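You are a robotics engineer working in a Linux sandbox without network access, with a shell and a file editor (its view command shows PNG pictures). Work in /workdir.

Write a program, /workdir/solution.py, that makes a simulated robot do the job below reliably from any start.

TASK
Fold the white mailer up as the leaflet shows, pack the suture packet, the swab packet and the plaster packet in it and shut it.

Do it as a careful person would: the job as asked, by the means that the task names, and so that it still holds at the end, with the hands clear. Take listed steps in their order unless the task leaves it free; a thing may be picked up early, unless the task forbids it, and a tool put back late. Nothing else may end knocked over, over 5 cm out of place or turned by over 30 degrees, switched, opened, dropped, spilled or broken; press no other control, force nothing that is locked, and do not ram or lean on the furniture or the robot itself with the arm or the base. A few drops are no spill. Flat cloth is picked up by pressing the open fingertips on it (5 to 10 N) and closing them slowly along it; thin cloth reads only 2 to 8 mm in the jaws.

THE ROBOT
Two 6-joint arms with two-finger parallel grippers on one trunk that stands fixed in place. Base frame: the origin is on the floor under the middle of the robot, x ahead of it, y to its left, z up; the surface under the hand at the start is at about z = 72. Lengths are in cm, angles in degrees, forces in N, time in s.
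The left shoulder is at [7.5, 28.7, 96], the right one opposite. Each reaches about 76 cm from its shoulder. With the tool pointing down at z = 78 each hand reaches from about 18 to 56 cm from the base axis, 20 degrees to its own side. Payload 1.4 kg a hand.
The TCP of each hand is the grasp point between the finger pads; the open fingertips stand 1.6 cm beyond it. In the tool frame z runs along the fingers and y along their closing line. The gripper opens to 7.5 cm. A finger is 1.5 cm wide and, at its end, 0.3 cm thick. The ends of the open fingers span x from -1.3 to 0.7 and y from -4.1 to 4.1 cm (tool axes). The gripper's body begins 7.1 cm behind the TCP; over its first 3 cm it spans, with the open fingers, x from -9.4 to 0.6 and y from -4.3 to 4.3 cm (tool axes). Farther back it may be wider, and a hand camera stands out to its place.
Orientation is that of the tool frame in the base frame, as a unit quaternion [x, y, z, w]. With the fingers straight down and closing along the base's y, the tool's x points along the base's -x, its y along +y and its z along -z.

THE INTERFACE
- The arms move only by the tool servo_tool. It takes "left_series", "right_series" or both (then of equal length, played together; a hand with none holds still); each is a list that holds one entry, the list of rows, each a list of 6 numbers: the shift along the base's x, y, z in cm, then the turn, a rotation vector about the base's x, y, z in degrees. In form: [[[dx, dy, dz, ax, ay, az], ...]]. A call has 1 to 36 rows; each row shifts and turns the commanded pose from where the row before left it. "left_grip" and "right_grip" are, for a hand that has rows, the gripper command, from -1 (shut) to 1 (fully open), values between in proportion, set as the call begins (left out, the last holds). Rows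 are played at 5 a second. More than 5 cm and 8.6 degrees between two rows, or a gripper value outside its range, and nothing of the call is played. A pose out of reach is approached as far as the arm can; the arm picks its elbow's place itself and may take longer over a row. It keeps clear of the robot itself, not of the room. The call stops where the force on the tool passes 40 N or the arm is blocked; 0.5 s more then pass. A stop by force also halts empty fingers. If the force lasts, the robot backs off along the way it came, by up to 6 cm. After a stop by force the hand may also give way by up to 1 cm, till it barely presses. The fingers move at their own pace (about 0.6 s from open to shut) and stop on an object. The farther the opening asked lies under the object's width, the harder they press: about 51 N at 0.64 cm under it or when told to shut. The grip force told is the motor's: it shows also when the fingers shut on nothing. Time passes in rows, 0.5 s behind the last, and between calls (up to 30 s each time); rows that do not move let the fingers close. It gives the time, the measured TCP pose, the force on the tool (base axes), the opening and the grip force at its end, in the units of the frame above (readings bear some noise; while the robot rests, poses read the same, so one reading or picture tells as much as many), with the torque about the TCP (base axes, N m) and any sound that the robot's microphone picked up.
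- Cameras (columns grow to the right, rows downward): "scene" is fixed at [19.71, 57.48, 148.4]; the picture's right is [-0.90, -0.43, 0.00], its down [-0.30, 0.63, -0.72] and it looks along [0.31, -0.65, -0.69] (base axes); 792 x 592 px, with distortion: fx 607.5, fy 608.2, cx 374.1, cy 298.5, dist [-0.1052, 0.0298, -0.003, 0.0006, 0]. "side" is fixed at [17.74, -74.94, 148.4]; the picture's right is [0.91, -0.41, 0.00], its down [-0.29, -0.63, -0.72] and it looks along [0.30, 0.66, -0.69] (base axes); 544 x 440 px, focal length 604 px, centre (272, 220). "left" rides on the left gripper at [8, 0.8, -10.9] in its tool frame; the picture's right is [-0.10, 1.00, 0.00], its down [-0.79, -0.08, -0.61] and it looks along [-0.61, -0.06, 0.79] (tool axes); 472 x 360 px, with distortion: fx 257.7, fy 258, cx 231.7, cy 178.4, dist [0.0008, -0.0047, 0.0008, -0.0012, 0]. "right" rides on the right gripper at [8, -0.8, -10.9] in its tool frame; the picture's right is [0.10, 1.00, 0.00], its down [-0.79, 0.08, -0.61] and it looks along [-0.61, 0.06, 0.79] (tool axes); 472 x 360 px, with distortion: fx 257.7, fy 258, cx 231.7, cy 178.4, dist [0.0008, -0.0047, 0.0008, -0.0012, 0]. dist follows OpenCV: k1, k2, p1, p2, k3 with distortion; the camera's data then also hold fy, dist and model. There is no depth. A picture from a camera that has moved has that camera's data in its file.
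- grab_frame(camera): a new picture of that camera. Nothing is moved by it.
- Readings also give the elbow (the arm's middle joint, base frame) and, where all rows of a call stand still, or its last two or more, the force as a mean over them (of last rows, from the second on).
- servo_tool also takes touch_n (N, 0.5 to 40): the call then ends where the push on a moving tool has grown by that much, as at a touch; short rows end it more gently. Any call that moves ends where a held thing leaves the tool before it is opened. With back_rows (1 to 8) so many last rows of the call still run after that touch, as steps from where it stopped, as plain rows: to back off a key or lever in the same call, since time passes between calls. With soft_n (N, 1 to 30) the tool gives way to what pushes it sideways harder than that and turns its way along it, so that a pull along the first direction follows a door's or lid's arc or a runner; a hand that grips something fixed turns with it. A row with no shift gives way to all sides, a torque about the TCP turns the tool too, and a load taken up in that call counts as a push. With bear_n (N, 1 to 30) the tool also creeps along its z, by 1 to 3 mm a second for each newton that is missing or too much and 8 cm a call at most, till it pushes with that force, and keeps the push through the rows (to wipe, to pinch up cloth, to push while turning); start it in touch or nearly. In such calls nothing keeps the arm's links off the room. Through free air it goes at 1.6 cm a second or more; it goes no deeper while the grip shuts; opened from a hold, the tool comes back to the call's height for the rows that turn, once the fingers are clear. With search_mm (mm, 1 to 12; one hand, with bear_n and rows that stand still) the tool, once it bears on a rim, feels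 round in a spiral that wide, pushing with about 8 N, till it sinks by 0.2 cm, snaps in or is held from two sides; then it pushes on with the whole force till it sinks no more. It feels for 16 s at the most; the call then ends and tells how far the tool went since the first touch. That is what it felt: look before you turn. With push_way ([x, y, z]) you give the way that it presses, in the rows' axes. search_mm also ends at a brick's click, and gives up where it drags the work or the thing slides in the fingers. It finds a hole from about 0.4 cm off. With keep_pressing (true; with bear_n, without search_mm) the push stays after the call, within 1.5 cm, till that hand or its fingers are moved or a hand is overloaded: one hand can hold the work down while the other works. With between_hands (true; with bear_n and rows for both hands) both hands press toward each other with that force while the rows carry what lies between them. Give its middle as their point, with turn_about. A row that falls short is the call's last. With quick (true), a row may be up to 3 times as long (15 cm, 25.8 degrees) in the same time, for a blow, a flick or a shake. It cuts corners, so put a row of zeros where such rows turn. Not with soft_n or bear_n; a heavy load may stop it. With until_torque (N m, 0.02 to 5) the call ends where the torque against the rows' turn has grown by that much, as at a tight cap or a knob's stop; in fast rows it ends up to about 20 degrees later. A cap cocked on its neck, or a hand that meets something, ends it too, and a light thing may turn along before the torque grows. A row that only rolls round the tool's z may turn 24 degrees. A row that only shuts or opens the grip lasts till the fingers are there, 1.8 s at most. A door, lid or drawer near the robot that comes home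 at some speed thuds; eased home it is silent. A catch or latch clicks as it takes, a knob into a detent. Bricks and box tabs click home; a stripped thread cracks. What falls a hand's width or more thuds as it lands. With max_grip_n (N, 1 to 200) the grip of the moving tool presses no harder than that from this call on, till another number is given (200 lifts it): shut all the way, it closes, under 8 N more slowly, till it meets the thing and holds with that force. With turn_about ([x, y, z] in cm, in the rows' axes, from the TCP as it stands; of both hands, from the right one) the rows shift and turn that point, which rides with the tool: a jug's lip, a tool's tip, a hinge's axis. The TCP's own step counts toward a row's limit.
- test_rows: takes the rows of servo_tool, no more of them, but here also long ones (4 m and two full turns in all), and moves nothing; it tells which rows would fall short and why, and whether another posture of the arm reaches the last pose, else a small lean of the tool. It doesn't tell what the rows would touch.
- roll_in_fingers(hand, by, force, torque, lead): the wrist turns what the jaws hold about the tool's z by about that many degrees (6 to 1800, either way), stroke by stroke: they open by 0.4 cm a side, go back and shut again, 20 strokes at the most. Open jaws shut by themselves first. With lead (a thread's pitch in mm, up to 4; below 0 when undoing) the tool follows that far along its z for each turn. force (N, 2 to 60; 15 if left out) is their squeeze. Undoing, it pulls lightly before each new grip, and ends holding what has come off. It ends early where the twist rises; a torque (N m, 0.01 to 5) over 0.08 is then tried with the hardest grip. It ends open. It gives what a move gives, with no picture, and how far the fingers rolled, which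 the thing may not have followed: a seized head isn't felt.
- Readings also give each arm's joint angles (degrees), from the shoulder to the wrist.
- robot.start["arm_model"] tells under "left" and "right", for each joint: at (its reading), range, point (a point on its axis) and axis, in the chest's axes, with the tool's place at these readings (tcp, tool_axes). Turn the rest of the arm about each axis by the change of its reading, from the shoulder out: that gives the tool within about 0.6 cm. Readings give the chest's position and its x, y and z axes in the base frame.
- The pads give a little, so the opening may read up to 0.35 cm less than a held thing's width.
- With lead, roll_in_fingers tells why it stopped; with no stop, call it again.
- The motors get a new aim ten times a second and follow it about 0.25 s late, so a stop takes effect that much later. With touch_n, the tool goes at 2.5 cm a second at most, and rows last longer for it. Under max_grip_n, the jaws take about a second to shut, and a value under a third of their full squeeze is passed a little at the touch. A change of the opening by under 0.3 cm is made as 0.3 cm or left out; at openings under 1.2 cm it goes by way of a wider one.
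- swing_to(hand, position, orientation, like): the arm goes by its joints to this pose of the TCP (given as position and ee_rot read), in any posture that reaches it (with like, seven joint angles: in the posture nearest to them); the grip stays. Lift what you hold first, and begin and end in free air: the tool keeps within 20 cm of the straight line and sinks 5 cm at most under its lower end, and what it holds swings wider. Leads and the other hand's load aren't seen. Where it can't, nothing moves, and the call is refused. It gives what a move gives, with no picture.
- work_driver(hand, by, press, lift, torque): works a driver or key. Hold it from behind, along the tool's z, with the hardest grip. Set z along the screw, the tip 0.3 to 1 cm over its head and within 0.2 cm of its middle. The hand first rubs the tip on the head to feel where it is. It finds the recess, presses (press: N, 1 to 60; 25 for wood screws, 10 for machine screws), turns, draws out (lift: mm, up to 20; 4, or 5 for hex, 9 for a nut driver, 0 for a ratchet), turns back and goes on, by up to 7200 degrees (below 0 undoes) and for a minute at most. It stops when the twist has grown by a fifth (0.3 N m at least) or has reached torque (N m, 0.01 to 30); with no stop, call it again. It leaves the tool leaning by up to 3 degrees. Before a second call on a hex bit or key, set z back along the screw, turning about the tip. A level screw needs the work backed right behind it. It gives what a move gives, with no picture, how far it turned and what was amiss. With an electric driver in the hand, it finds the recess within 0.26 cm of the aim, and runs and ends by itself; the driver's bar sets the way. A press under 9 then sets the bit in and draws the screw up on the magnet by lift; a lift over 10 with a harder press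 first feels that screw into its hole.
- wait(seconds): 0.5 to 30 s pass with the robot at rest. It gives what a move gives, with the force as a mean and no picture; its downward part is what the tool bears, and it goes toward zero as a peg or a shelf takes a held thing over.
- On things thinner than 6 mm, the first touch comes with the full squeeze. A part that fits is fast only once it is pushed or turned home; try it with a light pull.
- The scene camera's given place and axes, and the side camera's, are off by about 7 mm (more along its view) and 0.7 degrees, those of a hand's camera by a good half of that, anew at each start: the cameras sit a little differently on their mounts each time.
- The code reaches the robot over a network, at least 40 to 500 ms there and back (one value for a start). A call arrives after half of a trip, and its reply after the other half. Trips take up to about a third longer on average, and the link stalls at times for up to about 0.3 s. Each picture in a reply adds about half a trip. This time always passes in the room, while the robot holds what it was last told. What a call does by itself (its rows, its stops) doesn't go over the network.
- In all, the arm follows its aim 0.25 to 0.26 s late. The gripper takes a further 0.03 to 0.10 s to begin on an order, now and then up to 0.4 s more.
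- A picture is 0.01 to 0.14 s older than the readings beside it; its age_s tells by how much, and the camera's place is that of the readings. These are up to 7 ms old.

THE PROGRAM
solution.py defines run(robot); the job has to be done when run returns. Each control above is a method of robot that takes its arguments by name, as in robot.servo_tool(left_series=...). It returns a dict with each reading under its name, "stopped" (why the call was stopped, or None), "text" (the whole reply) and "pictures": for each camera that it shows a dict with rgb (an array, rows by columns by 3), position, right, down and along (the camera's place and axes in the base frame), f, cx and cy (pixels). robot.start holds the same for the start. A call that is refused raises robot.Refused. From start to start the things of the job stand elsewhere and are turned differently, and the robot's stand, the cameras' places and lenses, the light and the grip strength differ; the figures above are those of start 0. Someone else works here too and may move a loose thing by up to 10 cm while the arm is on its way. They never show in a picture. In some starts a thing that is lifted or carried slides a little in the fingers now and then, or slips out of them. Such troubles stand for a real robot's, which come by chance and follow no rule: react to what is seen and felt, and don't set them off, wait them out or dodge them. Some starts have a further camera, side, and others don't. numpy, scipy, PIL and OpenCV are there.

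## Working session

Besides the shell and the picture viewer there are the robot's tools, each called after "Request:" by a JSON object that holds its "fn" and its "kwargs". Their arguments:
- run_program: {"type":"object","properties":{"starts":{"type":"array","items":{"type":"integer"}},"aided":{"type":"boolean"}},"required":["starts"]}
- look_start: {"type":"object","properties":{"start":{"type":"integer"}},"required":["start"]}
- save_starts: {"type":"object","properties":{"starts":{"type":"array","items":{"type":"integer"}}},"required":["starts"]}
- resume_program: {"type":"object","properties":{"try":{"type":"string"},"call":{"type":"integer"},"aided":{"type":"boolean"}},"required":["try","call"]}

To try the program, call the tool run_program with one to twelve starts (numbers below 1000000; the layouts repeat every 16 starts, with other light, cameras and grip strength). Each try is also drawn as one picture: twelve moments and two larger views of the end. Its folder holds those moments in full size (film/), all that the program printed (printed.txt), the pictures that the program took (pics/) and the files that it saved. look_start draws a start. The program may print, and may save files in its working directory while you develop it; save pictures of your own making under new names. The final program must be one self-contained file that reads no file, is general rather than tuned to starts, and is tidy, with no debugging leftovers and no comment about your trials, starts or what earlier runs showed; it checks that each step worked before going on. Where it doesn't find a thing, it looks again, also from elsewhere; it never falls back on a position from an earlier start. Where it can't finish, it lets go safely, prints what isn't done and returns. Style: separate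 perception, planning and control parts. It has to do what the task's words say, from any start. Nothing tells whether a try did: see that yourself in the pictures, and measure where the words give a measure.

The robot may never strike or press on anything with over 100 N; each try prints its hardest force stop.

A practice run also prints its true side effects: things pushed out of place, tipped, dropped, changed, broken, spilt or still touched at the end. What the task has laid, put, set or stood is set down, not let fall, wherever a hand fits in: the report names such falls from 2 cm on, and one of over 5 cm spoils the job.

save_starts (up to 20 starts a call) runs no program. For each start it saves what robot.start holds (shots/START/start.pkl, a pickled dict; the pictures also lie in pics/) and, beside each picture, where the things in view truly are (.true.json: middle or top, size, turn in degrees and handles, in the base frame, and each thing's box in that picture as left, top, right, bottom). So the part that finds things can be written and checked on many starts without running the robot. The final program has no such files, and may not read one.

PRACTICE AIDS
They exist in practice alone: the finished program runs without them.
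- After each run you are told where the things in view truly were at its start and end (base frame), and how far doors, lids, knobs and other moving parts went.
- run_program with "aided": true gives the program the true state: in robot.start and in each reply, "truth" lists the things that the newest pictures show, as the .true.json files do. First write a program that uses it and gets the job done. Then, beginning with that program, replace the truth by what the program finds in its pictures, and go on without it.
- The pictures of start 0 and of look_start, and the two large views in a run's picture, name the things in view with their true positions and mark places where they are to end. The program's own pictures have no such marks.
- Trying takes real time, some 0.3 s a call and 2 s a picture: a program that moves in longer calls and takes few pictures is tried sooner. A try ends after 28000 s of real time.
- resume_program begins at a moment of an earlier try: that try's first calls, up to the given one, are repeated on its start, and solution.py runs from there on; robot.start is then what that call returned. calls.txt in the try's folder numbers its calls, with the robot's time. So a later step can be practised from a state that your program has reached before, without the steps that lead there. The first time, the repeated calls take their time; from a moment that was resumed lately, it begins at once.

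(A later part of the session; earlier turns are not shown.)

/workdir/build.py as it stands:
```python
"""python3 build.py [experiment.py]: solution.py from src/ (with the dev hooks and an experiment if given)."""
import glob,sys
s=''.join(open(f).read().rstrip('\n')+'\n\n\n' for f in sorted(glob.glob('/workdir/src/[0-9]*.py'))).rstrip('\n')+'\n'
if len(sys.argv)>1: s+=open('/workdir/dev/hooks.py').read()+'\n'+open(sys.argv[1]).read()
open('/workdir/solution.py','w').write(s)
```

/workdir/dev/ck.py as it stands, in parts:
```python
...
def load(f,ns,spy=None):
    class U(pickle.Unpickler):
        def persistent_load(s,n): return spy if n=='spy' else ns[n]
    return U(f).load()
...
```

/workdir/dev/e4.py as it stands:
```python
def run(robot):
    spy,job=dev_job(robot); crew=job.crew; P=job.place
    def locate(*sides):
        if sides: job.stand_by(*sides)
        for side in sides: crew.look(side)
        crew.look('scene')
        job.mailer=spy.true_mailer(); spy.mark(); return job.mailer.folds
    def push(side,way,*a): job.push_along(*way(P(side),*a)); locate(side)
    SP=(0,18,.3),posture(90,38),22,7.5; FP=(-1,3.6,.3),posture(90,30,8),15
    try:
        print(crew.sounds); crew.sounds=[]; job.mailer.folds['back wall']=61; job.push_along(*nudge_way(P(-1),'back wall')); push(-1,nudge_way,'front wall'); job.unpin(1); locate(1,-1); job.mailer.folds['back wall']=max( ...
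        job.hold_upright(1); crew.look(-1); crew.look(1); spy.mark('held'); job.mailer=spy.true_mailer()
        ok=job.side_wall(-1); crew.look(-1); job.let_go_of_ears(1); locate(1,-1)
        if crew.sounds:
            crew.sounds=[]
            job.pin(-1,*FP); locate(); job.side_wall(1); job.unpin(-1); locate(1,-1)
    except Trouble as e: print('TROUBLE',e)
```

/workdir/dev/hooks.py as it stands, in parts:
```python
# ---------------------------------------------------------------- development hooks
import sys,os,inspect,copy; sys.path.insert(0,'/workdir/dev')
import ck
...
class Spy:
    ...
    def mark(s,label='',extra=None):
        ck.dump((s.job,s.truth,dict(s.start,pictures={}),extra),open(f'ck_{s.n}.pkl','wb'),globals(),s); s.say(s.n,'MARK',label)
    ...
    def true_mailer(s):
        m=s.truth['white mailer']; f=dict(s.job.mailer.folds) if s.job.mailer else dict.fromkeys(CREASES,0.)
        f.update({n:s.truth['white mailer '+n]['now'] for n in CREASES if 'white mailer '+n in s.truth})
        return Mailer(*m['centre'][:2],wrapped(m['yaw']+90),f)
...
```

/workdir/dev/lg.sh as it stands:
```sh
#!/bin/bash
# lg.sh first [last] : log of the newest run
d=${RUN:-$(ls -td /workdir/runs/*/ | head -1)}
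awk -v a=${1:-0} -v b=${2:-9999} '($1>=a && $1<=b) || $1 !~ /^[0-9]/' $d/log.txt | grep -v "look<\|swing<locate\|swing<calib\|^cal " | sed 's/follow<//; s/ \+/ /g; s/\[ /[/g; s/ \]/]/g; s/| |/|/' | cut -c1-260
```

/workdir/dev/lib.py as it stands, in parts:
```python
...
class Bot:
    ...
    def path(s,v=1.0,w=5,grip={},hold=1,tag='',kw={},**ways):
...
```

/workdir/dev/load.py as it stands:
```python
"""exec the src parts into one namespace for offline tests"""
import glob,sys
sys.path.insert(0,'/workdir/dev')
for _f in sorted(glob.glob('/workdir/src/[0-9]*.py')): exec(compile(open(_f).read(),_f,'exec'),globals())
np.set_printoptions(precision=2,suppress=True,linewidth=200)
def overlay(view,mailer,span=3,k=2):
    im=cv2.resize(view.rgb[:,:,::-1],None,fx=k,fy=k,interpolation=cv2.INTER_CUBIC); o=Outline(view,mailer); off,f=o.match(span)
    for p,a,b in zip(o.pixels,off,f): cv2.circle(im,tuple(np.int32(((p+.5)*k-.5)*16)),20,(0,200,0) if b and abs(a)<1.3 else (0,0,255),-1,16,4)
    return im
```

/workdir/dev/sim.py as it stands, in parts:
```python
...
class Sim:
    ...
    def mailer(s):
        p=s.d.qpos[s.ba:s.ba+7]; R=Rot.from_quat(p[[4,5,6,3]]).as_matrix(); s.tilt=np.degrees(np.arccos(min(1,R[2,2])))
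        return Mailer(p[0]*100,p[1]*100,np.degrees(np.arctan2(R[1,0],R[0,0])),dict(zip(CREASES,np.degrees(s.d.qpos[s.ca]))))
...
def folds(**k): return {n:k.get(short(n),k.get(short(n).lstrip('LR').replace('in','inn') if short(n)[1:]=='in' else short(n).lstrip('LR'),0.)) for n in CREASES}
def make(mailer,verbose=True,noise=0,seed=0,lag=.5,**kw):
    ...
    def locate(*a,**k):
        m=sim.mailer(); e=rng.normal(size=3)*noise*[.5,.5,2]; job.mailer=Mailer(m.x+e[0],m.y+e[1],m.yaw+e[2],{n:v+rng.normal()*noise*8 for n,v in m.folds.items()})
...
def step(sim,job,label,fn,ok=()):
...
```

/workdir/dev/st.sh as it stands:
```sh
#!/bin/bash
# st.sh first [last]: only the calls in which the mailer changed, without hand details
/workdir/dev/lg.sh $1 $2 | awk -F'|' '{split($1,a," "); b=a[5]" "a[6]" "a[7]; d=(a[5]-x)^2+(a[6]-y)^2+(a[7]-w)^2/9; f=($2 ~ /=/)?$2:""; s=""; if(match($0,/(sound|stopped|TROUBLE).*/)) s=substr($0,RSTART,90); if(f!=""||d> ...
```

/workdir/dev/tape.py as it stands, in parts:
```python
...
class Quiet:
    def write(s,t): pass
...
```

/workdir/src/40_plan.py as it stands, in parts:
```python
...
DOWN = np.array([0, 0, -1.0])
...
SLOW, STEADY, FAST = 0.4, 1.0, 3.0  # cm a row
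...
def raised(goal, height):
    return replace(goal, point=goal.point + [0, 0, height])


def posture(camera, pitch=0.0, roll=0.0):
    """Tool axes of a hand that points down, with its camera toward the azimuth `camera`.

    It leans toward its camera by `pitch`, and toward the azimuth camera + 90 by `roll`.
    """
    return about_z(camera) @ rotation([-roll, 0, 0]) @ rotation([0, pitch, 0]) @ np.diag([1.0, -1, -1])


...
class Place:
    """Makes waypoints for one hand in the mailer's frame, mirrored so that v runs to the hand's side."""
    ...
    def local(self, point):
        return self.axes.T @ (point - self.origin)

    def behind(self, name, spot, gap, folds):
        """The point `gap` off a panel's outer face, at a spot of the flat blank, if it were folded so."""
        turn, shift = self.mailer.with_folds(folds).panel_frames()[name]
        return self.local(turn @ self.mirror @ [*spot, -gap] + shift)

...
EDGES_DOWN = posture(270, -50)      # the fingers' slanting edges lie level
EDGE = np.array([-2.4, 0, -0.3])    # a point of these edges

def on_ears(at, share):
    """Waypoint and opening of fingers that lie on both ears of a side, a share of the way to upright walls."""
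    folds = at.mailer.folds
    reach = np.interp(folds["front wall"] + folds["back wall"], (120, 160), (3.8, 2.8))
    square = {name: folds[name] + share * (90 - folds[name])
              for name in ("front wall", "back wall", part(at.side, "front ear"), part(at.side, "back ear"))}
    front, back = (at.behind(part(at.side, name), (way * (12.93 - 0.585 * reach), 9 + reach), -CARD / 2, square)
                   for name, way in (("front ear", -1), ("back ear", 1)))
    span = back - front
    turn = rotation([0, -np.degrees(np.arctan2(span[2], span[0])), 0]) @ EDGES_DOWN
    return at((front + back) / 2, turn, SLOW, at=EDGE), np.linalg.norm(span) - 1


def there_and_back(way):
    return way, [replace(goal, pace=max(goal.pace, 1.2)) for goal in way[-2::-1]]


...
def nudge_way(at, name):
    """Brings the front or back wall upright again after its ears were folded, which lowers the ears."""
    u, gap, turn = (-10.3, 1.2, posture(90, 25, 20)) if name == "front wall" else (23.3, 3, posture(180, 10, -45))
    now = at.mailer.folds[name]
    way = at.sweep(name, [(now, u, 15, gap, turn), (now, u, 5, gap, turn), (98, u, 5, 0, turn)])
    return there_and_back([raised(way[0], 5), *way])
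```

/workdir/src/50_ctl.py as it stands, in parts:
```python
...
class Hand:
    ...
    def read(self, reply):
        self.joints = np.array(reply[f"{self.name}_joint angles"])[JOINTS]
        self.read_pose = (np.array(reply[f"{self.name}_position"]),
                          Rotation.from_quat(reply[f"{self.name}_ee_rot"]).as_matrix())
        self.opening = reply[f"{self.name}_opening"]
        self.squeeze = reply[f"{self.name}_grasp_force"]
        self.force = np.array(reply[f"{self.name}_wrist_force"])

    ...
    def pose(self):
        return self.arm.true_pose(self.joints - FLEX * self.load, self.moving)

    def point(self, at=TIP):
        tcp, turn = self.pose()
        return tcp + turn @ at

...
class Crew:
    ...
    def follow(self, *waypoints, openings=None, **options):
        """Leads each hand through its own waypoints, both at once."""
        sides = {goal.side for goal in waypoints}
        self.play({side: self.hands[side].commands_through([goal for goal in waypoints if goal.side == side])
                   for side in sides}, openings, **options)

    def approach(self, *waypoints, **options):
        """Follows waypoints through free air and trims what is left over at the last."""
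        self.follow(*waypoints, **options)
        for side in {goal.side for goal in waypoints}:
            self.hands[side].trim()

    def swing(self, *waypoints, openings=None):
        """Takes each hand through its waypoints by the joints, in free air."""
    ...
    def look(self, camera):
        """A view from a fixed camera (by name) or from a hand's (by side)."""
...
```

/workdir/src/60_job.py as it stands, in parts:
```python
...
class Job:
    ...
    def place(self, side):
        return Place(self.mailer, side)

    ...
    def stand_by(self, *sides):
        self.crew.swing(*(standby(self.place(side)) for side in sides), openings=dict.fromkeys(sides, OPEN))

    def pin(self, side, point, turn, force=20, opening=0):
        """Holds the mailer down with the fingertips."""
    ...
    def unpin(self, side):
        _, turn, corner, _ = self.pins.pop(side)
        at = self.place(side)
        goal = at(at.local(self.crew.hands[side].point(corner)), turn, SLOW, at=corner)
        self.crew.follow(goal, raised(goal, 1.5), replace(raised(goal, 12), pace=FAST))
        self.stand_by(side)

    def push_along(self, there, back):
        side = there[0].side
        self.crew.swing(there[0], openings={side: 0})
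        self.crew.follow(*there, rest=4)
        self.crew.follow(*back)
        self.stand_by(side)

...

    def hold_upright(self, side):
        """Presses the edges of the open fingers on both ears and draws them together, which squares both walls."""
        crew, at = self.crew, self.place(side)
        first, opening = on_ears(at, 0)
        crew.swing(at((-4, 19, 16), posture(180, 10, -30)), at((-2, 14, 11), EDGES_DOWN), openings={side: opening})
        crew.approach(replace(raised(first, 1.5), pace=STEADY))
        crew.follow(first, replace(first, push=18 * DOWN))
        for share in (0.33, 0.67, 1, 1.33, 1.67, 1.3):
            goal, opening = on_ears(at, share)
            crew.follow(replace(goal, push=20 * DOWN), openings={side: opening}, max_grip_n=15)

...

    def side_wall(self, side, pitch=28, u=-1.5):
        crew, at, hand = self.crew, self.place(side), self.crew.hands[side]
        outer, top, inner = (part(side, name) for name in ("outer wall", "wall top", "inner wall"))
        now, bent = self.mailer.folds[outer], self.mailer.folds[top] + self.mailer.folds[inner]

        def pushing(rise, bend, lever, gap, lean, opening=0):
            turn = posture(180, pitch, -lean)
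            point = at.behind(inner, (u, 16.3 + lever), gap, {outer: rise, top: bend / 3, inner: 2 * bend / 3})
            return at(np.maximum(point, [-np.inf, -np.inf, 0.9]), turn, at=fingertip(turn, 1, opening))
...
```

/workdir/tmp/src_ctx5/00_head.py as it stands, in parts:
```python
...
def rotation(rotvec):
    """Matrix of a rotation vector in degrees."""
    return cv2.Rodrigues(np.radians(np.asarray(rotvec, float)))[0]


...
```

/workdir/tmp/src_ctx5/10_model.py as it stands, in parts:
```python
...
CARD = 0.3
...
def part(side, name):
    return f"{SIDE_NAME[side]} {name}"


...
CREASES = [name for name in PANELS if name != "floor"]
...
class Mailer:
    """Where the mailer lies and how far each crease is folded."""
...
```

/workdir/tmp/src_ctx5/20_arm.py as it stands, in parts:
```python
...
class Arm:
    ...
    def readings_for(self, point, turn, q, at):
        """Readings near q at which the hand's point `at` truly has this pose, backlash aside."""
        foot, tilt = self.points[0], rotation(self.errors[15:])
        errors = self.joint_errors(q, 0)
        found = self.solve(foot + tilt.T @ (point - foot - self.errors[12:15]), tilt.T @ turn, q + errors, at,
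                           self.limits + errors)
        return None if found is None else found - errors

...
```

Request:
{"fn": "resume_program", "kwargs": {"try": "runs/039_start3", "call": 199, "aided": true}}

```text
start 3: the program ran to its end; ended at 552 s after 1 calls; force stops 0; side effects: kit box left inner is still touched; picture: runs/040_start3/film.png
truly, at the start (base frame, cm): white mailer middle [35.3, 5.6, 72.1], turned -92.0 degrees; suture packet middle [37.5, 37.2, 72.8], turned 17.0 degrees; white mailer inside top [35.7, 5.6, 72.3], turned -92.0 degrees; swab packet middle [58.9, 28.5, 72.8], turned -123.0 degrees; plaster packet middle [42.7, -40.2, 72.8], turned -45.0 degrees; suture hank middle [33.8, 58.1, 75.7], turned -90.0 degrees; suture hank middle [33.8, 55.1, 75.7], turned -90.0 degrees; suture hank middle [33.8, 61.1, 75.7], turned -90.0 degrees; suture hank middle [33.8, 52.1, 75.7], turned -90.0 degrees; suture hank middle [33.8, 49.1, 75.7], turned -90.0 degrees; suture hank middle [33.8, 46.1, 75.7], turned -90.0 degrees; hank block middle [33.8, 53.5, 73.4], turned -90.0 degrees; white mailer right front ear middle [26.6, -5.5, 72.1], turned to -0.0 degrees (shut 90.0, open 0.0); domed lid middle [48.3, 55.0, 75.5], turned -90.0 degrees; white mailer right outer wall middle [34.9, -6.9, 72.1], turned to -0.0 degrees (shut 90.0, open 0.0); white mailer right wall top middle [34.8, -10.4, 72.1], turned to 0.0 degrees (shut 90.0, open 0.0)
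truly, at the end (base frame, cm): white mailer middle [41.4, 0.0, 72.2], turned -91.0 degrees; suture packet middle [37.5, 37.2, 72.8], turned 17.0 degrees; white mailer inside top [41.8, 0.0, 72.4], turned -91.0 degrees; swab packet middle [58.9, 28.5, 72.8], turned -123.0 degrees; plaster packet middle [42.7, -40.2, 72.8], turned -45.0 degrees; white mailer left inner wall middle [41.8, 19.4, 72.1], turned to 5.5 degrees (shut 90.0, open 0.0); white mailer left wall top middle [41.7, 16.0, 72.2], turned to -5.0 degrees (shut 90.0, open 0.0); white mailer left outer wall middle [41.6, 12.5, 72.2], turned to -0.8 degrees (shut 90.0, open 0.0); white mailer left front ear middle [37.6, 9.6, 75.8], turned to 76.0 degrees (shut 90.0, open 0.0); white mailer left back ear middle [46.4, 9.5, 76.0], turned to 73.9 degrees (shut 90.0, open 0.0); white mailer right lid wing middle [52.2, -10.8, 82.3], turned to 0.0 degrees (shut 90.0, open 0.0); white mailer tuck flap middle [56.2, -0.4, 89.4], turned to -0.0 degrees (shut 90.0, open 0.0); white mailer left lid wing middle [52.6, 10.2, 82.4], turned to 0.4 degrees (shut 90.0, open 0.0); white mailer front wall middle [35.1, 0.1, 75.2], turned to 74.1 degrees (shut 90.0, open 0.0); white mailer back wall middle [48.3, -0.1, 75.0], turned to 60.8 degrees (shut 90.0, open 0.0); white mailer lid middle [52.4, -0.3, 82.3], turned to 0.8 degrees (shut 90.0, open 0.0)
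truly, parts that move: white mailer right front ear turns from 90 (shut) to 0 (open) degrees: -0 at the start, -1.1 to 149.1 on the way, 80.3 at the end; white mailer right outer wall turns from 90 (shut) to 0 (open) degrees: -0 at the start, -1.1 to 0.6 on the way, 0.5 at the end; white mailer right wall top turns from 90 (shut) to 0 (open) degrees: 0 at the start, -4.5 to 0 on the way, -1.4 at the end; white mailer right inner wall turns from 90 (shut) to 0 (open) degrees: 5.1 at the start, 5.1 to 12.9 on the way, 12.9 at the end; white mailer right back ear turns from 90 (shut) to 0 (open) degrees: -3 at the start, -3 to 147.4 on the way, 80.9 at the end; white mailer right lid wing turns from 90 (shut) to 0 (open) degrees: 0 at the start, 0 to 0 on the way, 0 at the end; white mailer left lid wing turns from 90 (shut) to 0 (open) degrees: 0.4 at the start, 0.4 to 0.4 on the way, 0.4 at the end; white mailer left inner wall turns from 90 (shut) to 0 (open) degrees: 21.6 at the start, 5.5 to 21.6 on the way, 5.5 at the end
[]
TROUBLE the right hand can't reach [51. -5. 90.]
```

```bash
cd /workdir; dev/st.sh 200; dev/lg.sh 162 400 | grep hold_up | cut -d' ' -f1,8- | cut -c1-150
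```

```text
200 swing [41.4 0.0 -1] front=74 back=61 Lfe=76 Lbe=74 Ltop=-5 Lin=6 Rfe=80 Rbe=81 Rin=13; 
```

```bash
cd /workdir && sed -i 's/else (23.3, 3, posture(180, 10, -45))/else (15, 2.2, posture(180, 0, -50))/; s/way = at.sweep(name, \[(now, u, 15, gap, turn), (now, u, 5, gap, turn), (98, u, 5, 0, turn)\])/way = at.sweep(name, [(now, u, 16, gap, turn), (now, u, 6, gap, turn), (98, u, 6, 0, turn)])/' src/40_plan.py && cat > tmp/t1.py <<'E'
import sys; sys.path.insert(0,'/workdir/dev')
from sim import *
SP=(0,18,.3),posture(90,38),22,7.5
for x,fr,bk in((41.4,74,61),(42.5,70,55)):
    sim,job=make(Mailer(x,0,0,folds(front=fr,back=bk,fe=78,be=79,inn=12,top=2)),mu=.6,verbose=False)
    for n in('front wall','back wall'): sim.rest[CREASES.index(n)]=78; sim.top[CREASES.index(n)]=140; sim.m.dof_frictionloss
    job.stand_by(1,-1); job.pin(1,*SP)
    job.locate=lambda *a:None
    step(sim,job,'nudge',lambda:job.push_along(*nudge_way(job.place(-1),'back wall')))
    step(sim,job,'nudge',lambda:job.push_along(*nudge_way(job.place(-1),'front wall')))
    job.unpin(1); job.mailer=sim.mailer()
    step(sim,job,'hold',lambda:job.hold_upright(1))
E
time python3 tmp/t1.py
```

```text
nudge [5-9] t31 box 41.4 -0.1 -0 back=75(75..94) | l>Lin:20@6 r>Rwing:0@6 r>lid:3@6
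nudge [10-13] t47 box 41.5 -0.1 0 front=80(78..94) | l>Lin:12@11 r>front:1@11
hold [16-25] t70 box 41.5 -0.2 0 front=83(78..88) back=90(68..94) Lfe=79(77..84) Lbe=90(77..95) | l>Lfe:13@25 l>Lbe:24@24
  TROUBLE a hand fell short of its pose
nudge [5-6] t22 box 42.6 -0.0 0 | l>Lin:15@5
  TROUBLE the right hand can't reach [ 34. -16.  81.]
nudge [7-6] t22 box 42.6 -0.0 0 |
hold [9-18] t44 box 41.5 1.0 7 front=94(78..94) back=80(77..84) Lfe=99(78..99) | l>Lfe:33@17 l>Lbe:8@12
real	0m22.985s
user	0m22.661s
sys	0m0.238s
```

```bash
cd /workdir && cat > tmp/t1.py <<'E'
import sys; sys.path.insert(0,'/workdir/dev')
from sim import *
sim,job=make(Mailer(41.4,0,0,folds(front=80,back=75,fe=78,be=79,inn=12,top=2)),mu=.6,verbose=False)
job.stand_by(1,-1)
take=job.crew.take
def t(r):
    x=take(r); m=sim.mailer(); h=job.crew.hands[1]; tcp,R=h.pose()
    print(sim.n,[round(m.folds[k]) for k in('front wall','back wall','left front ear','left back ear')],job.place(1).local(h.point(EDGE)),h.opening,np.degrees(np.arcsin(R[2,1])).round(1),{k:round(v) for k,v in sim.touch.items()},h.joints.round()); return x
job.crew.take=t
job.hold_upright(1)
h=job.crew.hands[-1]
for x in(41,43):
  for bk in(55,65,75):
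    at=Place(Mailer(x,0,0,folds(back=bk)),-1); q=h.planned
    for w in nudge_way(at,'back wall')[0][:4]:
        r=h.arm.readings_for(w.point,w.turn,q,w.at); print(x,bk,w.point.round(),None if r is None else r.round(),end=' | ')
    print()
E
time python3 tmp/t1.py
```

```text
2 [80, 74, 78, 79] [-2.01 16.81 10.61] 6.73 0.0 {} [ -1.  34. 118.  29.  40.  88.]
3 [80, 74, 78, 79] [-2.01 16.81 10.6 ] 6.73 0.1 {} [ -1.  34. 118.  29.  40.  88.]
4 [80, 73, 78, 79] [0.27 9.58 7.95] 6.73 -1.0 {} [ 11.  40. 116.  10.  41. 106.]
5 [92, 63, 75, 74] [1.51 9.76 6.31] 6.72 -4.7 {'l.fa1>Lfe': 6, 'l.fb1>Lbe': 14} [ 11.  43. 115.   5.  44. 106.]
6 [84, 66, 75, 74] [1.74 9.78 6.26] 5.78 -6.1 {'l.fb1>Lbe': 19} [ 11.  43. 115.   4.  44. 105.]
7 [84, 78, 75, 90] [0.74 9.04 6.21] 4.76 -4.9 {'l.fb1>Lbe': 20, 'l.fa1>Lfe': 4} [ 12.  43. 116.   5.  43. 105.]
8 [82, 87, 76, 91] [0.25 8.97 6.07] 3.84 -2.0 {'l.fa1>Lfe': 9, 'l.fb1>Lbe': 16} [ 12.  43. 116.   6.  42. 107.]
9 [83, 93, 78, 92] [-0.02  8.91  5.87] 3.0 1.1 {'l.fa1>Lfe': 12, 'l.fb1>Lbe': 14} [ 12.  44. 115.   8.  41. 108.]
10 [84, 94, 77, 92] [-0.03  8.9   5.67] 2.32 3.0 {'l.plate>Lwing': 0, 'l.fa1>Lfe': 3, 'l.fb1>Lbe': 24} [ 12.  45. 114.  11.  41. 108.]
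11 [81, 90, 74, 88] [-0.    9.13  5.87] 3.08 1.2 {'l.fa1>Lfe': 13, 'l.fb1>Lbe': 13} [ 11.  44. 115.   8.  41. 108.]
41 55 [ 54. -16.  84.] [ 0. 70. 39. 71. 40.  0.] | 41 55 [ 54. -16.  79.] [ 0. 74. 43. 63. 40.  0.] | 41 55 [54. -6. 79.] [11. 71. 48. 48. 41. 17.] | 41 55 [53. -6. 80.] [11. 66. 56. 45. 41. 17.] | 
41 65 [ 53. -16.  85.] [ 0. 64. 48. 68. 40.  0.] | 41 65 [ 53. -16.  80.] [ 0. 68. 52. 60. 40.  0.] | 41 65 [53. -6. 80.] [11. 66. 57. 45. 41. 17.] | 41 65 [51. -6. 81.] [12. 61. 64. 42. 41. 18.] | 
41 75 [ 51. -16.  86.] [ 0. 58. 57. 65. 40.  0.] | 41 75 [ 51. -16.  81.] [ 0. 62. 60. 57. 40.  0.] | 41 75 [51. -6. 81.] [12. 61. 64. 42. 41. 18.] | 41 75 [49. -6. 81.] [12. 55. 73. 37. 41. 18.] | 
43 55 [ 56. -16.  84.] [-0. 81. 16. 81. 40.  2.] | 43 55 [ 56. -16.  79.] [ 0. 88. 14. 77. 40.  1.] | 43 55 [56. -6. 79.] [11. 82. 27. 59. 41. 16.] | 43 55 [55. -6. 80.] [11. 73. 41. 53. 41. 16.] | 
43 65 [ 55. -16.  85.] [ 0. 75. 27. 78. 40.  0.] | 43 65 [ 55. -16.  80.] [ 0. 76. 35. 69. 40.  0.] | 43 65 [55. -6. 80.] [11. 73. 42. 53. 41. 17.] | 43 65 [53. -6. 81.] [11. 67. 52. 48. 41. 17.] | 
43 75 [ 53. -16.  86.] [ 0. 66. 42. 72. 40.  0.] | 43 75 [ 53. -16.  81.] [ 0. 69. 48. 63. 40.  0.] | 43 75 [53. -6. 81.] [11. 67. 52. 48. 41. 17.] | 43 75 [51. -6. 81.] [12. 60. 64. 43. 41. 18.] | 
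real	0m3.020s
user	0m3.129s
sys	0m0.096s
```

```bash
cd /workdir && python3 - <<'E'
s=open('src/40_plan.py').read()
old=s[s.index("def on_ears"):s.index("def there_and_back")]
new='''def on_ears(at, walls, share=1.0):
    """Waypoint and opening of fingers that lie on a side's ears, a share of the way to these folds of the walls."""
    folds, ears = at.mailer.folds, [part(at.side, "front ear"), part(at.side, "back ear")]
    reach = np.interp(folds["front wall"] + folds["back wall"], (120, 150), (3.8, 3.1))
    then = {name: folds[name] + share * (fold - folds[name])
            for name, fold in zip(["front wall", "back wall", *ears], [*walls, 88, 88])}
    front, back = (at.behind(ear, (way * (12.93 - 0.585 * reach), 9 + reach), -CARD / 2, then)
                   for ear, way in zip(ears, (-1, 1)))
    span = back - front
    turn = rotation([0, -np.degrees(np.arctan2(span[2], span[0])), 0]) @ EDGES_DOWN
    return at((front + back) / 2, turn, SLOW, at=EDGE), np.linalg.norm(span) - 1.2


'''
s=s.replace(old,new)
open('src/40_plan.py','w').write(s)
s=open('src/60_job.py').read()
old=s[s.index("    def hold_upright"):s.index("    def side_wall")]
new='''    def hold_upright(self, side, force=10):
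        """Presses the edges of the open fingers on both ears and draws them together, which squares both walls."""
        crew, at, hand = self.crew, self.place(side), self.crew.hands[side]
        aims = np.full(2, 88.0)
        first, opening = on_ears(at, aims, 0)
        crew.swing(at((-4, 19, 16), posture(180, 10, -30)), at((-2, 14, 11), EDGES_DOWN), openings={side: opening})
        crew.approach(replace(raised(first, 1.2), pace=STEADY))
        crew.follow(first, replace(first, push=0.7 * force * DOWN))
        higher = np.clip(hand.point(EDGE)[2] - first.point[2], -0.5, 0.5)
        for share in (0.33, 0.67, 1, 1, 1, 1):
            goal, opening = on_ears(at, aims, share)
            crew.follow(replace(raised(goal, higher), push=force * DOWN), openings={side: opening}, max_grip_n=15)
            if share == 1:
                self.survey(side)
                short = 88 - np.array([self.mailer.folds["front wall"], self.mailer.folds["back wall"]])
                if np.abs(short).max() < 2.5:
                    return True
                aims += np.clip(short, -6, 6)
        return False

    def let_go_of_ears(self, side):
        at, hand = self.place(side), self.crew.hands[side]
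        goal = at(at.local(hand.point(EDGE)), EDGES_DOWN, SLOW, at=EDGE)
        self.crew.follow(goal, replace(raised(goal, 3), pace=STEADY), at((-2, 14, 11), EDGES_DOWN, 2))
        self.crew.swing(at((-4, 19, 16), posture(180, 10, -30)))
        self.stand_by(side)

'''
s=s.replace(old,new)
open('src/60_job.py','w').write(s)
E
cat > tmp/t1.py <<'E'
import sys; sys.path.insert(0,'/workdir/dev')
from sim import *
from multiprocessing import Pool
def one(a):
    fr,bk,seed,F,mu=a
    sim,job=make(Mailer(41.4,0,0,folds(front=fr,back=bk,fe=78,be=77,inn=12,top=2)),mu=mu,verbose=False,noise=.15,seed=seed); sim.check=False
    for n in('front wall','back wall'): sim.top[CREASES.index(n)]=140
    out=[]
    def sv(*a): job.locate(); m=sim.mailer(); out.append(f"{m.folds['front wall']:.0f}/{m.folds['back wall']:.0f}")
    job.survey=sv; job.stand_by(1,-1); job.locate()
    ok=job.hold_upright(1,F); return f"{'ok ' if ok else 'NO '}{fr}/{bk}: "+' '.join(out)
for F,mu in((7,.45),(11,.45),(11,.9)):
    print(F,mu,' | '.join(Pool(2).map(one,[(fr,bk,s,F,mu) for s,(fr,bk) in enumerate([(74,61),(74,61),(72,66),(80,77),(80,77),(76,77),(70,57),(80,70)])])))
E
time python3 tmp/t1.py
```

```text
7 0.45 ok 74/61: 76/82 81/88 87/88 | ok 74/61: 80/81 85/85 89/86 | ok 72/66: 83/83 86/88 89/87 | ok 80/77: 92/85 87/88 | ok 80/77: 80/85 85/88 90/86 | ok 76/77: 84/88 89/88 | ok 70/57: 78/80 83/85 88/87 | ok 80/70: 79/86 85/88 89/88
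11 0.45 ok 74/61: 78/83 83/89 87/89 | ok 74/61: 82/82 88/87 | ok 72/66: 85/84 86/88 89/87 | ok 80/77: 92/86 87/88 | ok 80/77: 79/85 85/88 90/86 | ok 76/77: 84/89 89/88 | ok 70/57: 79/81 84/87 89/88 | ok 80/70: 81/87 87/88
11 0.9 ok 74/61: 78/83 83/90 87/89 | ok 74/61: 82/82 88/87 | ok 72/66: 85/84 86/88 89/88 | ok 80/77: 92/86 87/88 | ok 80/77: 80/85 85/88 90/86 | ok 76/77: 84/89 89/88 | ok 70/57: 79/81 84/87 89/88 | ok 80/70: 81/87 87/88
real	0m29.281s
user	0m54.691s
sys	0m0.476s
```

```bash
cd /workdir && sed -i 's/aims = np.full(2, 88.0)/aims = np.full(2, 90.0)/' src/60_job.py && python3 - <<'E'
s=open('dev/e4.py').read()
i=s.index("        print(crew.sounds)")
s=s[:i]+'''        def survey(side): crew.look(side); crew.look(-side); job.mailer=spy.true_mailer()
        job.survey=survey
        job.unpin(1); locate(1,-1)
        for k in range(3):
            if job.hold_upright(1): break
            job.let_go_of_ears(1); locate(1)
        spy.mark('held')
        ok=job.side_wall(-1); crew.look(-1); crew.look(1); job.let_go_of_ears(1); locate(1,-1)
        if job.mailer.folds['right outer wall']>80:
            crew.sounds=[]
            job.pin(-1,*FP); locate(); job.side_wall(1); job.unpin(-1); locate(1,-1)
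    except Trouble as e: print('TROUBLE',e)
'''
open('dev/e4.py','w').write(s)
E
python3 build.py dev/e4.py
```

```text
(no output)
```

Request:
{"fn": "resume_program", "kwargs": {"try": "runs/039_start3", "call": 199, "aided": true}}

```text
start 3: the program crashed; ended at 555 s after 6 calls; force stops 0; side effects: none; picture: runs/041_start3/film.png
truly, at the start (base frame, cm): white mailer middle [35.3, 5.6, 72.1], turned -92.0 degrees; suture packet middle [37.5, 37.2, 72.8], turned 17.0 degrees; white mailer inside top [35.7, 5.6, 72.3], turned -92.0 degrees; swab packet middle [58.9, 28.5, 72.8], turned -123.0 degrees; plaster packet middle [42.7, -40.2, 72.8], turned -45.0 degrees; suture hank middle [33.8, 58.1, 75.7], turned -90.0 degrees; suture hank middle [33.8, 55.1, 75.7], turned -90.0 degrees; suture hank middle [33.8, 61.1, 75.7], turned -90.0 degrees; suture hank middle [33.8, 52.1, 75.7], turned -90.0 degrees; suture hank middle [33.8, 49.1, 75.7], turned -90.0 degrees; suture hank middle [33.8, 46.1, 75.7], turned -90.0 degrees; hank block middle [33.8, 53.5, 73.4], turned -90.0 degrees; white mailer right front ear middle [26.6, -5.5, 72.1], turned to -0.0 degrees (shut 90.0, open 0.0); domed lid middle [48.3, 55.0, 75.5], turned -90.0 degrees; white mailer right outer wall middle [34.9, -6.9, 72.1], turned to -0.0 degrees (shut 90.0, open 0.0); white mailer right wall top middle [34.8, -10.4, 72.1], turned to 0.0 degrees (shut 90.0, open 0.0)
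truly, at the end (base frame, cm): white mailer middle [41.5, -0.1, 72.2], turned -91.0 degrees; suture packet middle [37.5, 37.2, 72.8], turned 17.0 degrees; white mailer inside top [41.9, -0.1, 72.3], turned -91.0 degrees; swab packet middle [58.9, 28.5, 72.8], turned -123.0 degrees; plaster packet middle [42.7, -40.2, 72.8], turned -45.0 degrees; white mailer right inner wall middle [41.2, -19.5, 72.8], turned to 12.9 degrees (shut 90.0, open 0.0); white mailer left inner wall middle [41.7, 19.2, 72.8], turned to 13.8 degrees (shut 90.0, open 0.0); white mailer right front ear middle [37.4, -9.5, 75.7], turned to 80.3 degrees (shut 90.0, open 0.0); white mailer right lid wing middle [52.3, -10.8, 82.3], turned to 0.0 degrees (shut 90.0, open 0.0); white mailer left front ear middle [37.6, 9.5, 75.7], turned to 76.0 degrees (shut 90.0, open 0.0); white mailer left lid wing middle [52.6, 10.2, 82.3], turned to 0.4 degrees (shut 90.0, open 0.0); white mailer right wall top middle [41.2, -16.1, 72.2], turned to -1.4 degrees (shut 90.0, open 0.0); white mailer left wall top middle [41.7, 15.9, 72.2], turned to -1.4 degrees (shut 90.0, open 0.0); white mailer right back ear middle [46.1, -9.6, 75.9], turned to 80.9 degrees (shut 90.0, open 0.0); white mailer left back ear middle [46.4, 9.5, 75.9], turned to 73.9 degrees (shut 90.0, open 0.0); white mailer right outer wall middle [41.3, -12.6, 72.2], turned to 0.5 degrees (shut 90.0, open 0.0)
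truly, parts that move: white mailer right front ear turns from 90 (shut) to 0 (open) degrees: -0 at the start, -0 to 80.3 on the way, 80.3 at the end; white mailer right outer wall turns from 90 (shut) to 0 (open) degrees: -0 at the start, -0 to 0.5 on the way, 0.5 at the end; white mailer right wall top turns from 90 (shut) to 0 (open) degrees: 0 at the start, -1.4 to 0 on the way, -1.4 at the end; white mailer left inner wall turns from 90 (shut) to 0 (open) degrees: 5.5 at the start, 5.5 to 13.8 on the way, 13.8 at the end; white mailer left wall top turns from 90 (shut) to 0 (open) degrees: -5 at the start, -5 to -1.4 on the way, -1.4 at the end; white mailer left outer wall turns from 90 (shut) to 0 (open) degrees: -0.8 at the start, -0.8 to 0 on the way, 0 at the end; white mailer left front ear turns from 90 (shut) to 0 (open) degrees: 76 at the start, 76 to 76 on the way, 76 at the end; white mailer left back ear turns from 90 (shut) to 0 (open) degrees: 73.9 at the start, 73.9 to 73.9 on the way, 73.9 at the end
Traceback (most recent call last):
  File "solution.py", line 1069, in run
    job.unpin(1); locate(1,-1)
                  ~~~~~~^^^^^^
  File "solution.py", line 1063, in locate
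    job.mailer=spy.true_mailer(); spy.mark(); return job.mailer.folds
                                  ~~~~~~~~^^
  File "solution.py", line 1029, in mark
    ck.dump((s.job,s.truth,dict(s.start,pictures={}),extra),open(f'ck_{s.n}.pkl','wb'),globals(),s); s.say(s.n,'MARK',label)
    ~~~~~~~^^^^^^^^^^^^^^^^^^^^^^^^^^^^^^^^^^^^^^^^^^^^^^^^^^^^^^^^^^^^^^^^^^^^^^^^^^^^^^^^^^^^^^^^
  File "/workdir/dev/ck.py", line 8, in dump
    P(f,4).dump(obj); f.flush()
    ~~~~~~~~~~~^^^^^
AttributeError: Can't get local object 'run.<locals>.survey'
```

```bash
cd /workdir; dev/st.sh 200; dev/lg.sh 162 400 | grep hold_up | cut -d' ' -f1,8- | cut -c1-150
```

```text
200 unpin [41.5 -0.1 -1] front=74 back=61 Lfe=76 Lbe=74 Lin=14 Rfe=80 Rbe=81 Rin=13; 
```

```bash
cd /workdir && sed -i 's/def survey(side): crew.look/def survey(_,side): crew.look/; s/job.survey=survey/Job.survey=survey/' dev/e4.py && python3 build.py dev/e4.py
```

```text
(no output)
```

Request:
{"fn": "resume_program", "kwargs": {"try": "runs/039_start3", "call": 199, "aided": true}}

```text
start 3: the program ran to its end; ended at 712 s after 84 calls; force stops 0; side effects: none; picture: runs/042_start3/film.png
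truly, at the start (base frame, cm): white mailer middle [35.3, 5.6, 72.1], turned -92.0 degrees; suture packet middle [37.5, 37.2, 72.8], turned 17.0 degrees; white mailer inside top [35.7, 5.6, 72.3], turned -92.0 degrees; swab packet middle [58.9, 28.5, 72.8], turned -123.0 degrees; plaster packet middle [42.7, -40.2, 72.8], turned -45.0 degrees; suture hank middle [33.8, 58.1, 75.7], turned -90.0 degrees; suture hank middle [33.8, 55.1, 75.7], turned -90.0 degrees; suture hank middle [33.8, 61.1, 75.7], turned -90.0 degrees; suture hank middle [33.8, 52.1, 75.7], turned -90.0 degrees; suture hank middle [33.8, 49.1, 75.7], turned -90.0 degrees; suture hank middle [33.8, 46.1, 75.7], turned -90.0 degrees; hank block middle [33.8, 53.5, 73.4], turned -90.0 degrees; white mailer right front ear middle [26.6, -5.5, 72.1], turned to -0.0 degrees (shut 90.0, open 0.0); domed lid middle [48.3, 55.0, 75.5], turned -90.0 degrees; white mailer right outer wall middle [34.9, -6.9, 72.1], turned to -0.0 degrees (shut 90.0, open 0.0); white mailer right wall top middle [34.8, -10.4, 72.1], turned to 0.0 degrees (shut 90.0, open 0.0)
truly, at the end (base frame, cm): white mailer middle [41.7, -0.3, 72.1], turned -91.0 degrees; suture packet middle [37.5, 37.2, 72.8], turned 17.0 degrees; white mailer inside top [42.1, -0.3, 72.3], turned -91.0 degrees; swab packet middle [58.9, 28.5, 72.8], turned -123.0 degrees; plaster packet middle [42.7, -40.2, 72.8], turned -45.0 degrees; white mailer left wall top middle [42.0, 13.0, 77.4], turned to 34.3 degrees (shut 90.0, open 0.0); white mailer right lid wing middle [48.3, -11.0, 83.6], turned to 0.0 degrees (shut 90.0, open 0.0); white mailer left lid wing middle [48.8, 10.0, 83.6], turned to 0.4 degrees (shut 90.0, open 0.0); white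 mailer left inner wall middle [41.9, 10.1, 78.8], turned to 74.4 degrees (shut 90.0, open 0.0); white mailer right wall top middle [41.5, -9.3, 78.5], turned to 75.8 degrees (shut 90.0, open 0.0); white mailer left outer wall middle [42.0, 11.0, 74.6], turned to 51.1 degrees (shut 90.0, open 0.0); white mailer left front ear middle [38.5, 9.1, 75.4], turned to 80.6 degrees (shut 90.0, open 0.0); white mailer right front ear middle [38.0, -9.2, 75.4], turned to 89.4 degrees (shut 90.0, open 0.0); white mailer right outer wall middle [41.5, -9.7, 75.3], turned to 89.7 degrees (shut 90.0, open 0.0); white mailer right inner wall middle [41.5, -9.0, 75.5], turned to 103.3 degrees (shut 90.0, open 0.0); white mailer left back ear middle [45.3, 9.0, 75.4], turned to 81.0 degrees (shut 90.0, open 0.0)
truly, parts that move: white mailer right front ear turns from 90 (shut) to 0 (open) degrees: -0 at the start, -0 to 90 on the way, 89.4 at the end; white mailer right outer wall turns from 90 (shut) to 0 (open) degrees: -0 at the start, -0 to 90.4 on the way, 89.7 at the end; white mailer right wall top turns from 90 (shut) to 0 (open) degrees: 0 at the start, -1.4 to 96.6 on the way, 75.8 at the end; white mailer left inner wall turns from 90 (shut) to 0 (open) degrees: 5.5 at the start, 5.5 to 135.2 on the way, 74.4 at the end; white mailer left wall top turns from 90 (shut) to 0 (open) degrees: -5 at the start, -5 to 60.9 on the way, 34.3 at the end; white mailer left outer wall turns from 90 (shut) to 0 (open) degrees: -0.8 at the start, -0.8 to 90.4 on the way, 51.1 at the end; white mailer left front ear turns from 90 (shut) to 0 (open) degrees: 76 at the start, 76 to 90 on the way, 80.6 at the end; white mailer left back ear turns from 90 (shut) to 0 (open) degrees: 73.9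 at the start, 73.9 to 90 on the way, 81 at the end
```

```bash
cd /workdir; dev/st.sh 200; dev/lg.sh 162 400 | grep hold_up | cut -d' ' -f1,8- | cut -c1-150
```

```text
200 unpin [41.4 -0.2 0] front=74 back=61 Lfe=76 Lbe=74 Lin=14 Rfe=80 Rbe=81 Rin=13; 205 [ ]; 206 swing [41.4 -0.2 0]; 209 hold_upright front=77 back=58; 210 back=63; 211 back=77 Lbe=77; 212 back=87 Lfe=80 Lbe=82; 215 front=83; 218 front=86; 220 held [ ]; 221 swing [41.5 -0.2 -1]; 223 side_wall Rfe=85 Rbe=86 Rout=61 Rtop=5 Rin=26; 224 Rout=66; 225 Rout=73; 226 Rfe=90 Rbe=90 Rout=90 Rtop=39 Rin=52; 227 Rtop=52 Rin=55; 228 Rtop=73; 229 Rtop=88 Rin=58; 230 Rtop=97 Rin=64; 231 Rtop=88 Rin=76; 233 Rtop=84 Rin=81; 234 Rtop=82 Rin=84; 235 Rtop=78 Rin=91; 236 Rtop=76 Rin=94; 237 Rtop=73 Rin=107; 238 Rin=105; 241 Rtop=75; 245 let_go_of_ears front=82 Lfe=77 Lbe=74; 251 [ ]; 252 swing [41.7 -0.3 -1] back=90; 255 [ ]; 256 swing [41.7 -0.3 -1]; 258 side_wall back=84 Lout=38 Ltop=14 Lin=68; 259 Lout=43 Ltop=11 Lin=70; 260 Lfe=80 Lout=50; 261 Lfe=90 Lbe=90 Lout=90 Lin=80; 262 Lin=98; 263 Lout=87 Lin=122; 264 Lout=90 Lin=135; 265 Ltop=21; 266 Ltop=40 Lin=128; 267 Ltop=59 Lin=121; 271 Ltop=61; 272 Lin=119; 273 Ltop=47 Lin=106; 274 Lout=87 Ltop=44 Lin=100; 275 Lin=95; 276 Lfe=81 Ltop=34 Lin=74; 277 swing Lbe=81; 279 Lout=51; 283 [ ]; 
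206 | l [-2.2 14. 10.7] F[0 0 -2] op7.5
207 | l [-2.1 14. 10.8] F[1 0 -2] op7.5
209 | front=77 back=58 | l [1.2 10. 6.2] F[3 -2 -9] op7.5
210 | back=63 | l [1.2 9.8 6.] F[1 -3 -13] op6.0
211 | back=77 Lbe=77 | l [0.5 9.6 5.9] F[0 -3 -14] op4.3
212 | back=87 Lfe=80 Lbe=82 | l [0.1 9.4 5.6] F[3 -4 -12] op2.9
215 | front=83 | l [0.4 9.4 5.3] F[-3 -3 -8] op2.2
218 | front=86 | l [0.5 9.4 5.1] F[-2 -1 -8] op1.7
```

```bash
cd /workdir && dev/lg.sh 226 243 | cut -d' ' -f1,7- | cut -c1-170;  dev/lg.sh 261 275 | cut -d' ' -f1,7- | cut -c1-170; grep -c -i "sound\|click" runs/042_start3/log.txt; python3 - <<'E'
import pickle
st=pickle.load(open('/workdir/shots/3/start.pkl','rb')); print([k for k in st])
import sys; sys.path.insert(0,'dev'); import tape
K=set()
for run in('035_start3','030_start3','033_start3'):
    for n,a,r in tape.load(run): K|=set(r)
print(K)
print([r['text'] for n,a,r in tape.load('035_start3') if n=='servo_tool'][50])
E
```

```text
226 -1 | Rfe=90 Rbe=90 Rout=90 Rtop=39 Rin=52 | r [-1.2 4.4 7.2] F[3 -3 -3] op7.0
227 -1 | Rtop=52 Rin=55 | r [-1.2 4.4 5.7] F[3 -3 -2] op5.8
228 -1 | Rtop=73 | r [-0.8 7.1 3.8] F[3 -3 -3] op4.9 g1
229 -1 | Rtop=88 Rin=58 | r [-0.9 7.9 3.1] F[0 1 -3] op3.5
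230 -1 | Rtop=97 Rin=64 | r [-1. 8.5 2.7] F[1 0 -4] op2.4 g10
231 -1 | Rtop=88 Rin=76 | r [-0.9 8.7 2.8] F[-2 1 -1] op2.0 g18
232 -1 | r [-0.9 8.7 2.9] F[2 -2 -19] op2.0 g16
233 -1 | Rtop=84 Rin=81 | r [-0.9 8.6 2.9] F[-2 1 2] op1.9 g16
234 -1 | Rtop=82 Rin=84 | r [-1.1 8.9 2.5] F[5 -3 -28] op1.9 g18
235 -1 | Rtop=78 Rin=91 | r [-1.2 9. 2.4] F[4 -4 -29] op1.7 g51
236 -1 | Rtop=76 Rin=94 | r [-1.3 9.3 2.4] F[5 -4 -40] op1.6 g46
237 -1 | Rtop=73 Rin=107 | r [-1. 9. 2.7] F[-1 2 2] op0.9 g53
238 -1 | Rin=105 | r [-1.3 8.4 3.] F[0 -1 2] op3.5
239 -1 | r [-1.3 8.4 3.1] F[1 -3 0] op5.5
240 -1 | r [-1.3 8.3 3.1] F[2 -2 0] op7.5
241 -1 | Rtop=75 | r [-1.2 14. 14.1] F[-2 2 1] op7.5
242 -1 | r [-3. 21.1 17.9] F[1 1 2] op7.5
261 -1 | Lfe=90 Lbe=90 Lout=90 Lin=80 | l [-1.3 4.5 7.1] F[3 -3 -3] op7.0
262 -1 | Lin=98 | l [-1.2 4.6 5.7] F[3 -3 -2] op5.8
263 -1 | Lout=87 Lin=122 | l [-0.9 7.2 3.7] F[2 -2 -2] op4.9
264 -1 | Lout=90 Lin=135 | l [-0.9 7.7 3.1] F[1 1 -3] op3.5 g1
265 -1 | Ltop=21 | l [-0.8 8. 2.9] F[-2 2 -4] op2.7 g7
266 -1 | Ltop=40 Lin=128 | l [-0.9 8.5 2.8] F[0 1 -2] op1.6 g14
267 -1 | Ltop=59 Lin=121 | l [-0.9 8.9 2.3] F[0 1 -14] op0.8 g24
268 -1 | l [-0.9 8.9 2.3] F[-2 2 4] op0.8 g24
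269 -1 | l [-1.2 9.2 2.] F[3 -1 -26] op0.8 g25
270 -1 | l [-1.2 9.2 2.] F[2 -1 -25] op0.8 g25
271 -1 | Ltop=61 | l [-1.3 9.3 1.7] F[0 0 -31] op0.9 g25
272 -1 | Lin=119 | l [-0.9 8.9 2.3] F[-3 2 5] op0.9 g25
273 -1 | Ltop=47 Lin=106 | l [-1.1 8.1 3.] F[0 0 2] op3.5
274 -1 | Lout=87 Ltop=44 Lin=100 | l [-1.3 8.2 3.] F[1 -1 1] op5.5
275 -1 | Lin=95 | l [-1.3 8.2 3.] F[1 0 1] op7.5
0
['stopped', 'text', 't', 'left_position', 'left_ee_rot', 'left_wrist_force', 'left_ft_torque', 'left_opening', 'left_grasp_force', 'left_joint angles', 'left_elbow', 'right_position', 'right_ee_rot', 'right_wrist_force', 'right_ft_torque', 'right_opening', 'right_grasp_force', 'right_joint angles', 'right_elbow', 'chest position', 'chest axes', 'pictures', 'arm_model']
{'right_opening', 'right_mean force', 'right_ft_torque', 'text', 'stopped', 'chest axes', 'taken', 'stopped in row 2 (left hand)', "left joints allow a turn about the tool's z of", 'right_position', 'left_joint angles', "right joints allow a turn about the tool's z of", 'truth', 'left_grasp_force', 'chest position', 'left_position', 'right_elbow', 'pictures', 'right_joint angles', 'left_wrist_force', 't', 'left_ee_rot', 'arm_model', 'right_grasp_force', 'left_opening', 'left_mean force', 'left_elbow', 'right_ee_rot', 'left_ft_torque', 'right_wrist_force'}
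t: 182.1
left_position: [27.88, 8.08, 76.23]
left_ee_rot: [0.612, 0.721, -0.289, -0.15]
left_wrist_force: [2.5, -1.5, 0.9]
left_ft_torque: [-0.02, 0.01, -0.04]
left_opening: 6.94
left_grasp_force: 0.1
left_joint angles: [34.6, 51.0, 0.0, 91.8, 60.3, 58.9, -52.5]
left_elbow: [24.5, 17.2, 112.59]
right_position: [33.76, -21.18, 91.39]
right_ee_rot: [-0.663, 0.732, 0.119, 0.105]
right_wrist_force: [3.0, 1.2, 0.2]
right_ft_torque: [-0.03, -0.06, -0.07]
right_opening: 7.45
right_grasp_force: 0.0
right_joint angles: [15.5, 4.9, 0.0, 113.5, 56.8, 72.4, -68.1]
right_elbow: [10.1, -28.9, 122.29]
left joints allow a turn about the tool's z of: [60.0, -180.0]
chest position: [-0.01, 0.02, 96.0]
chest axes: [[1.0, 0.0, 0.0], [0.0, 1.0, 0.0], [0.0, 0.0, 1.0]]
```

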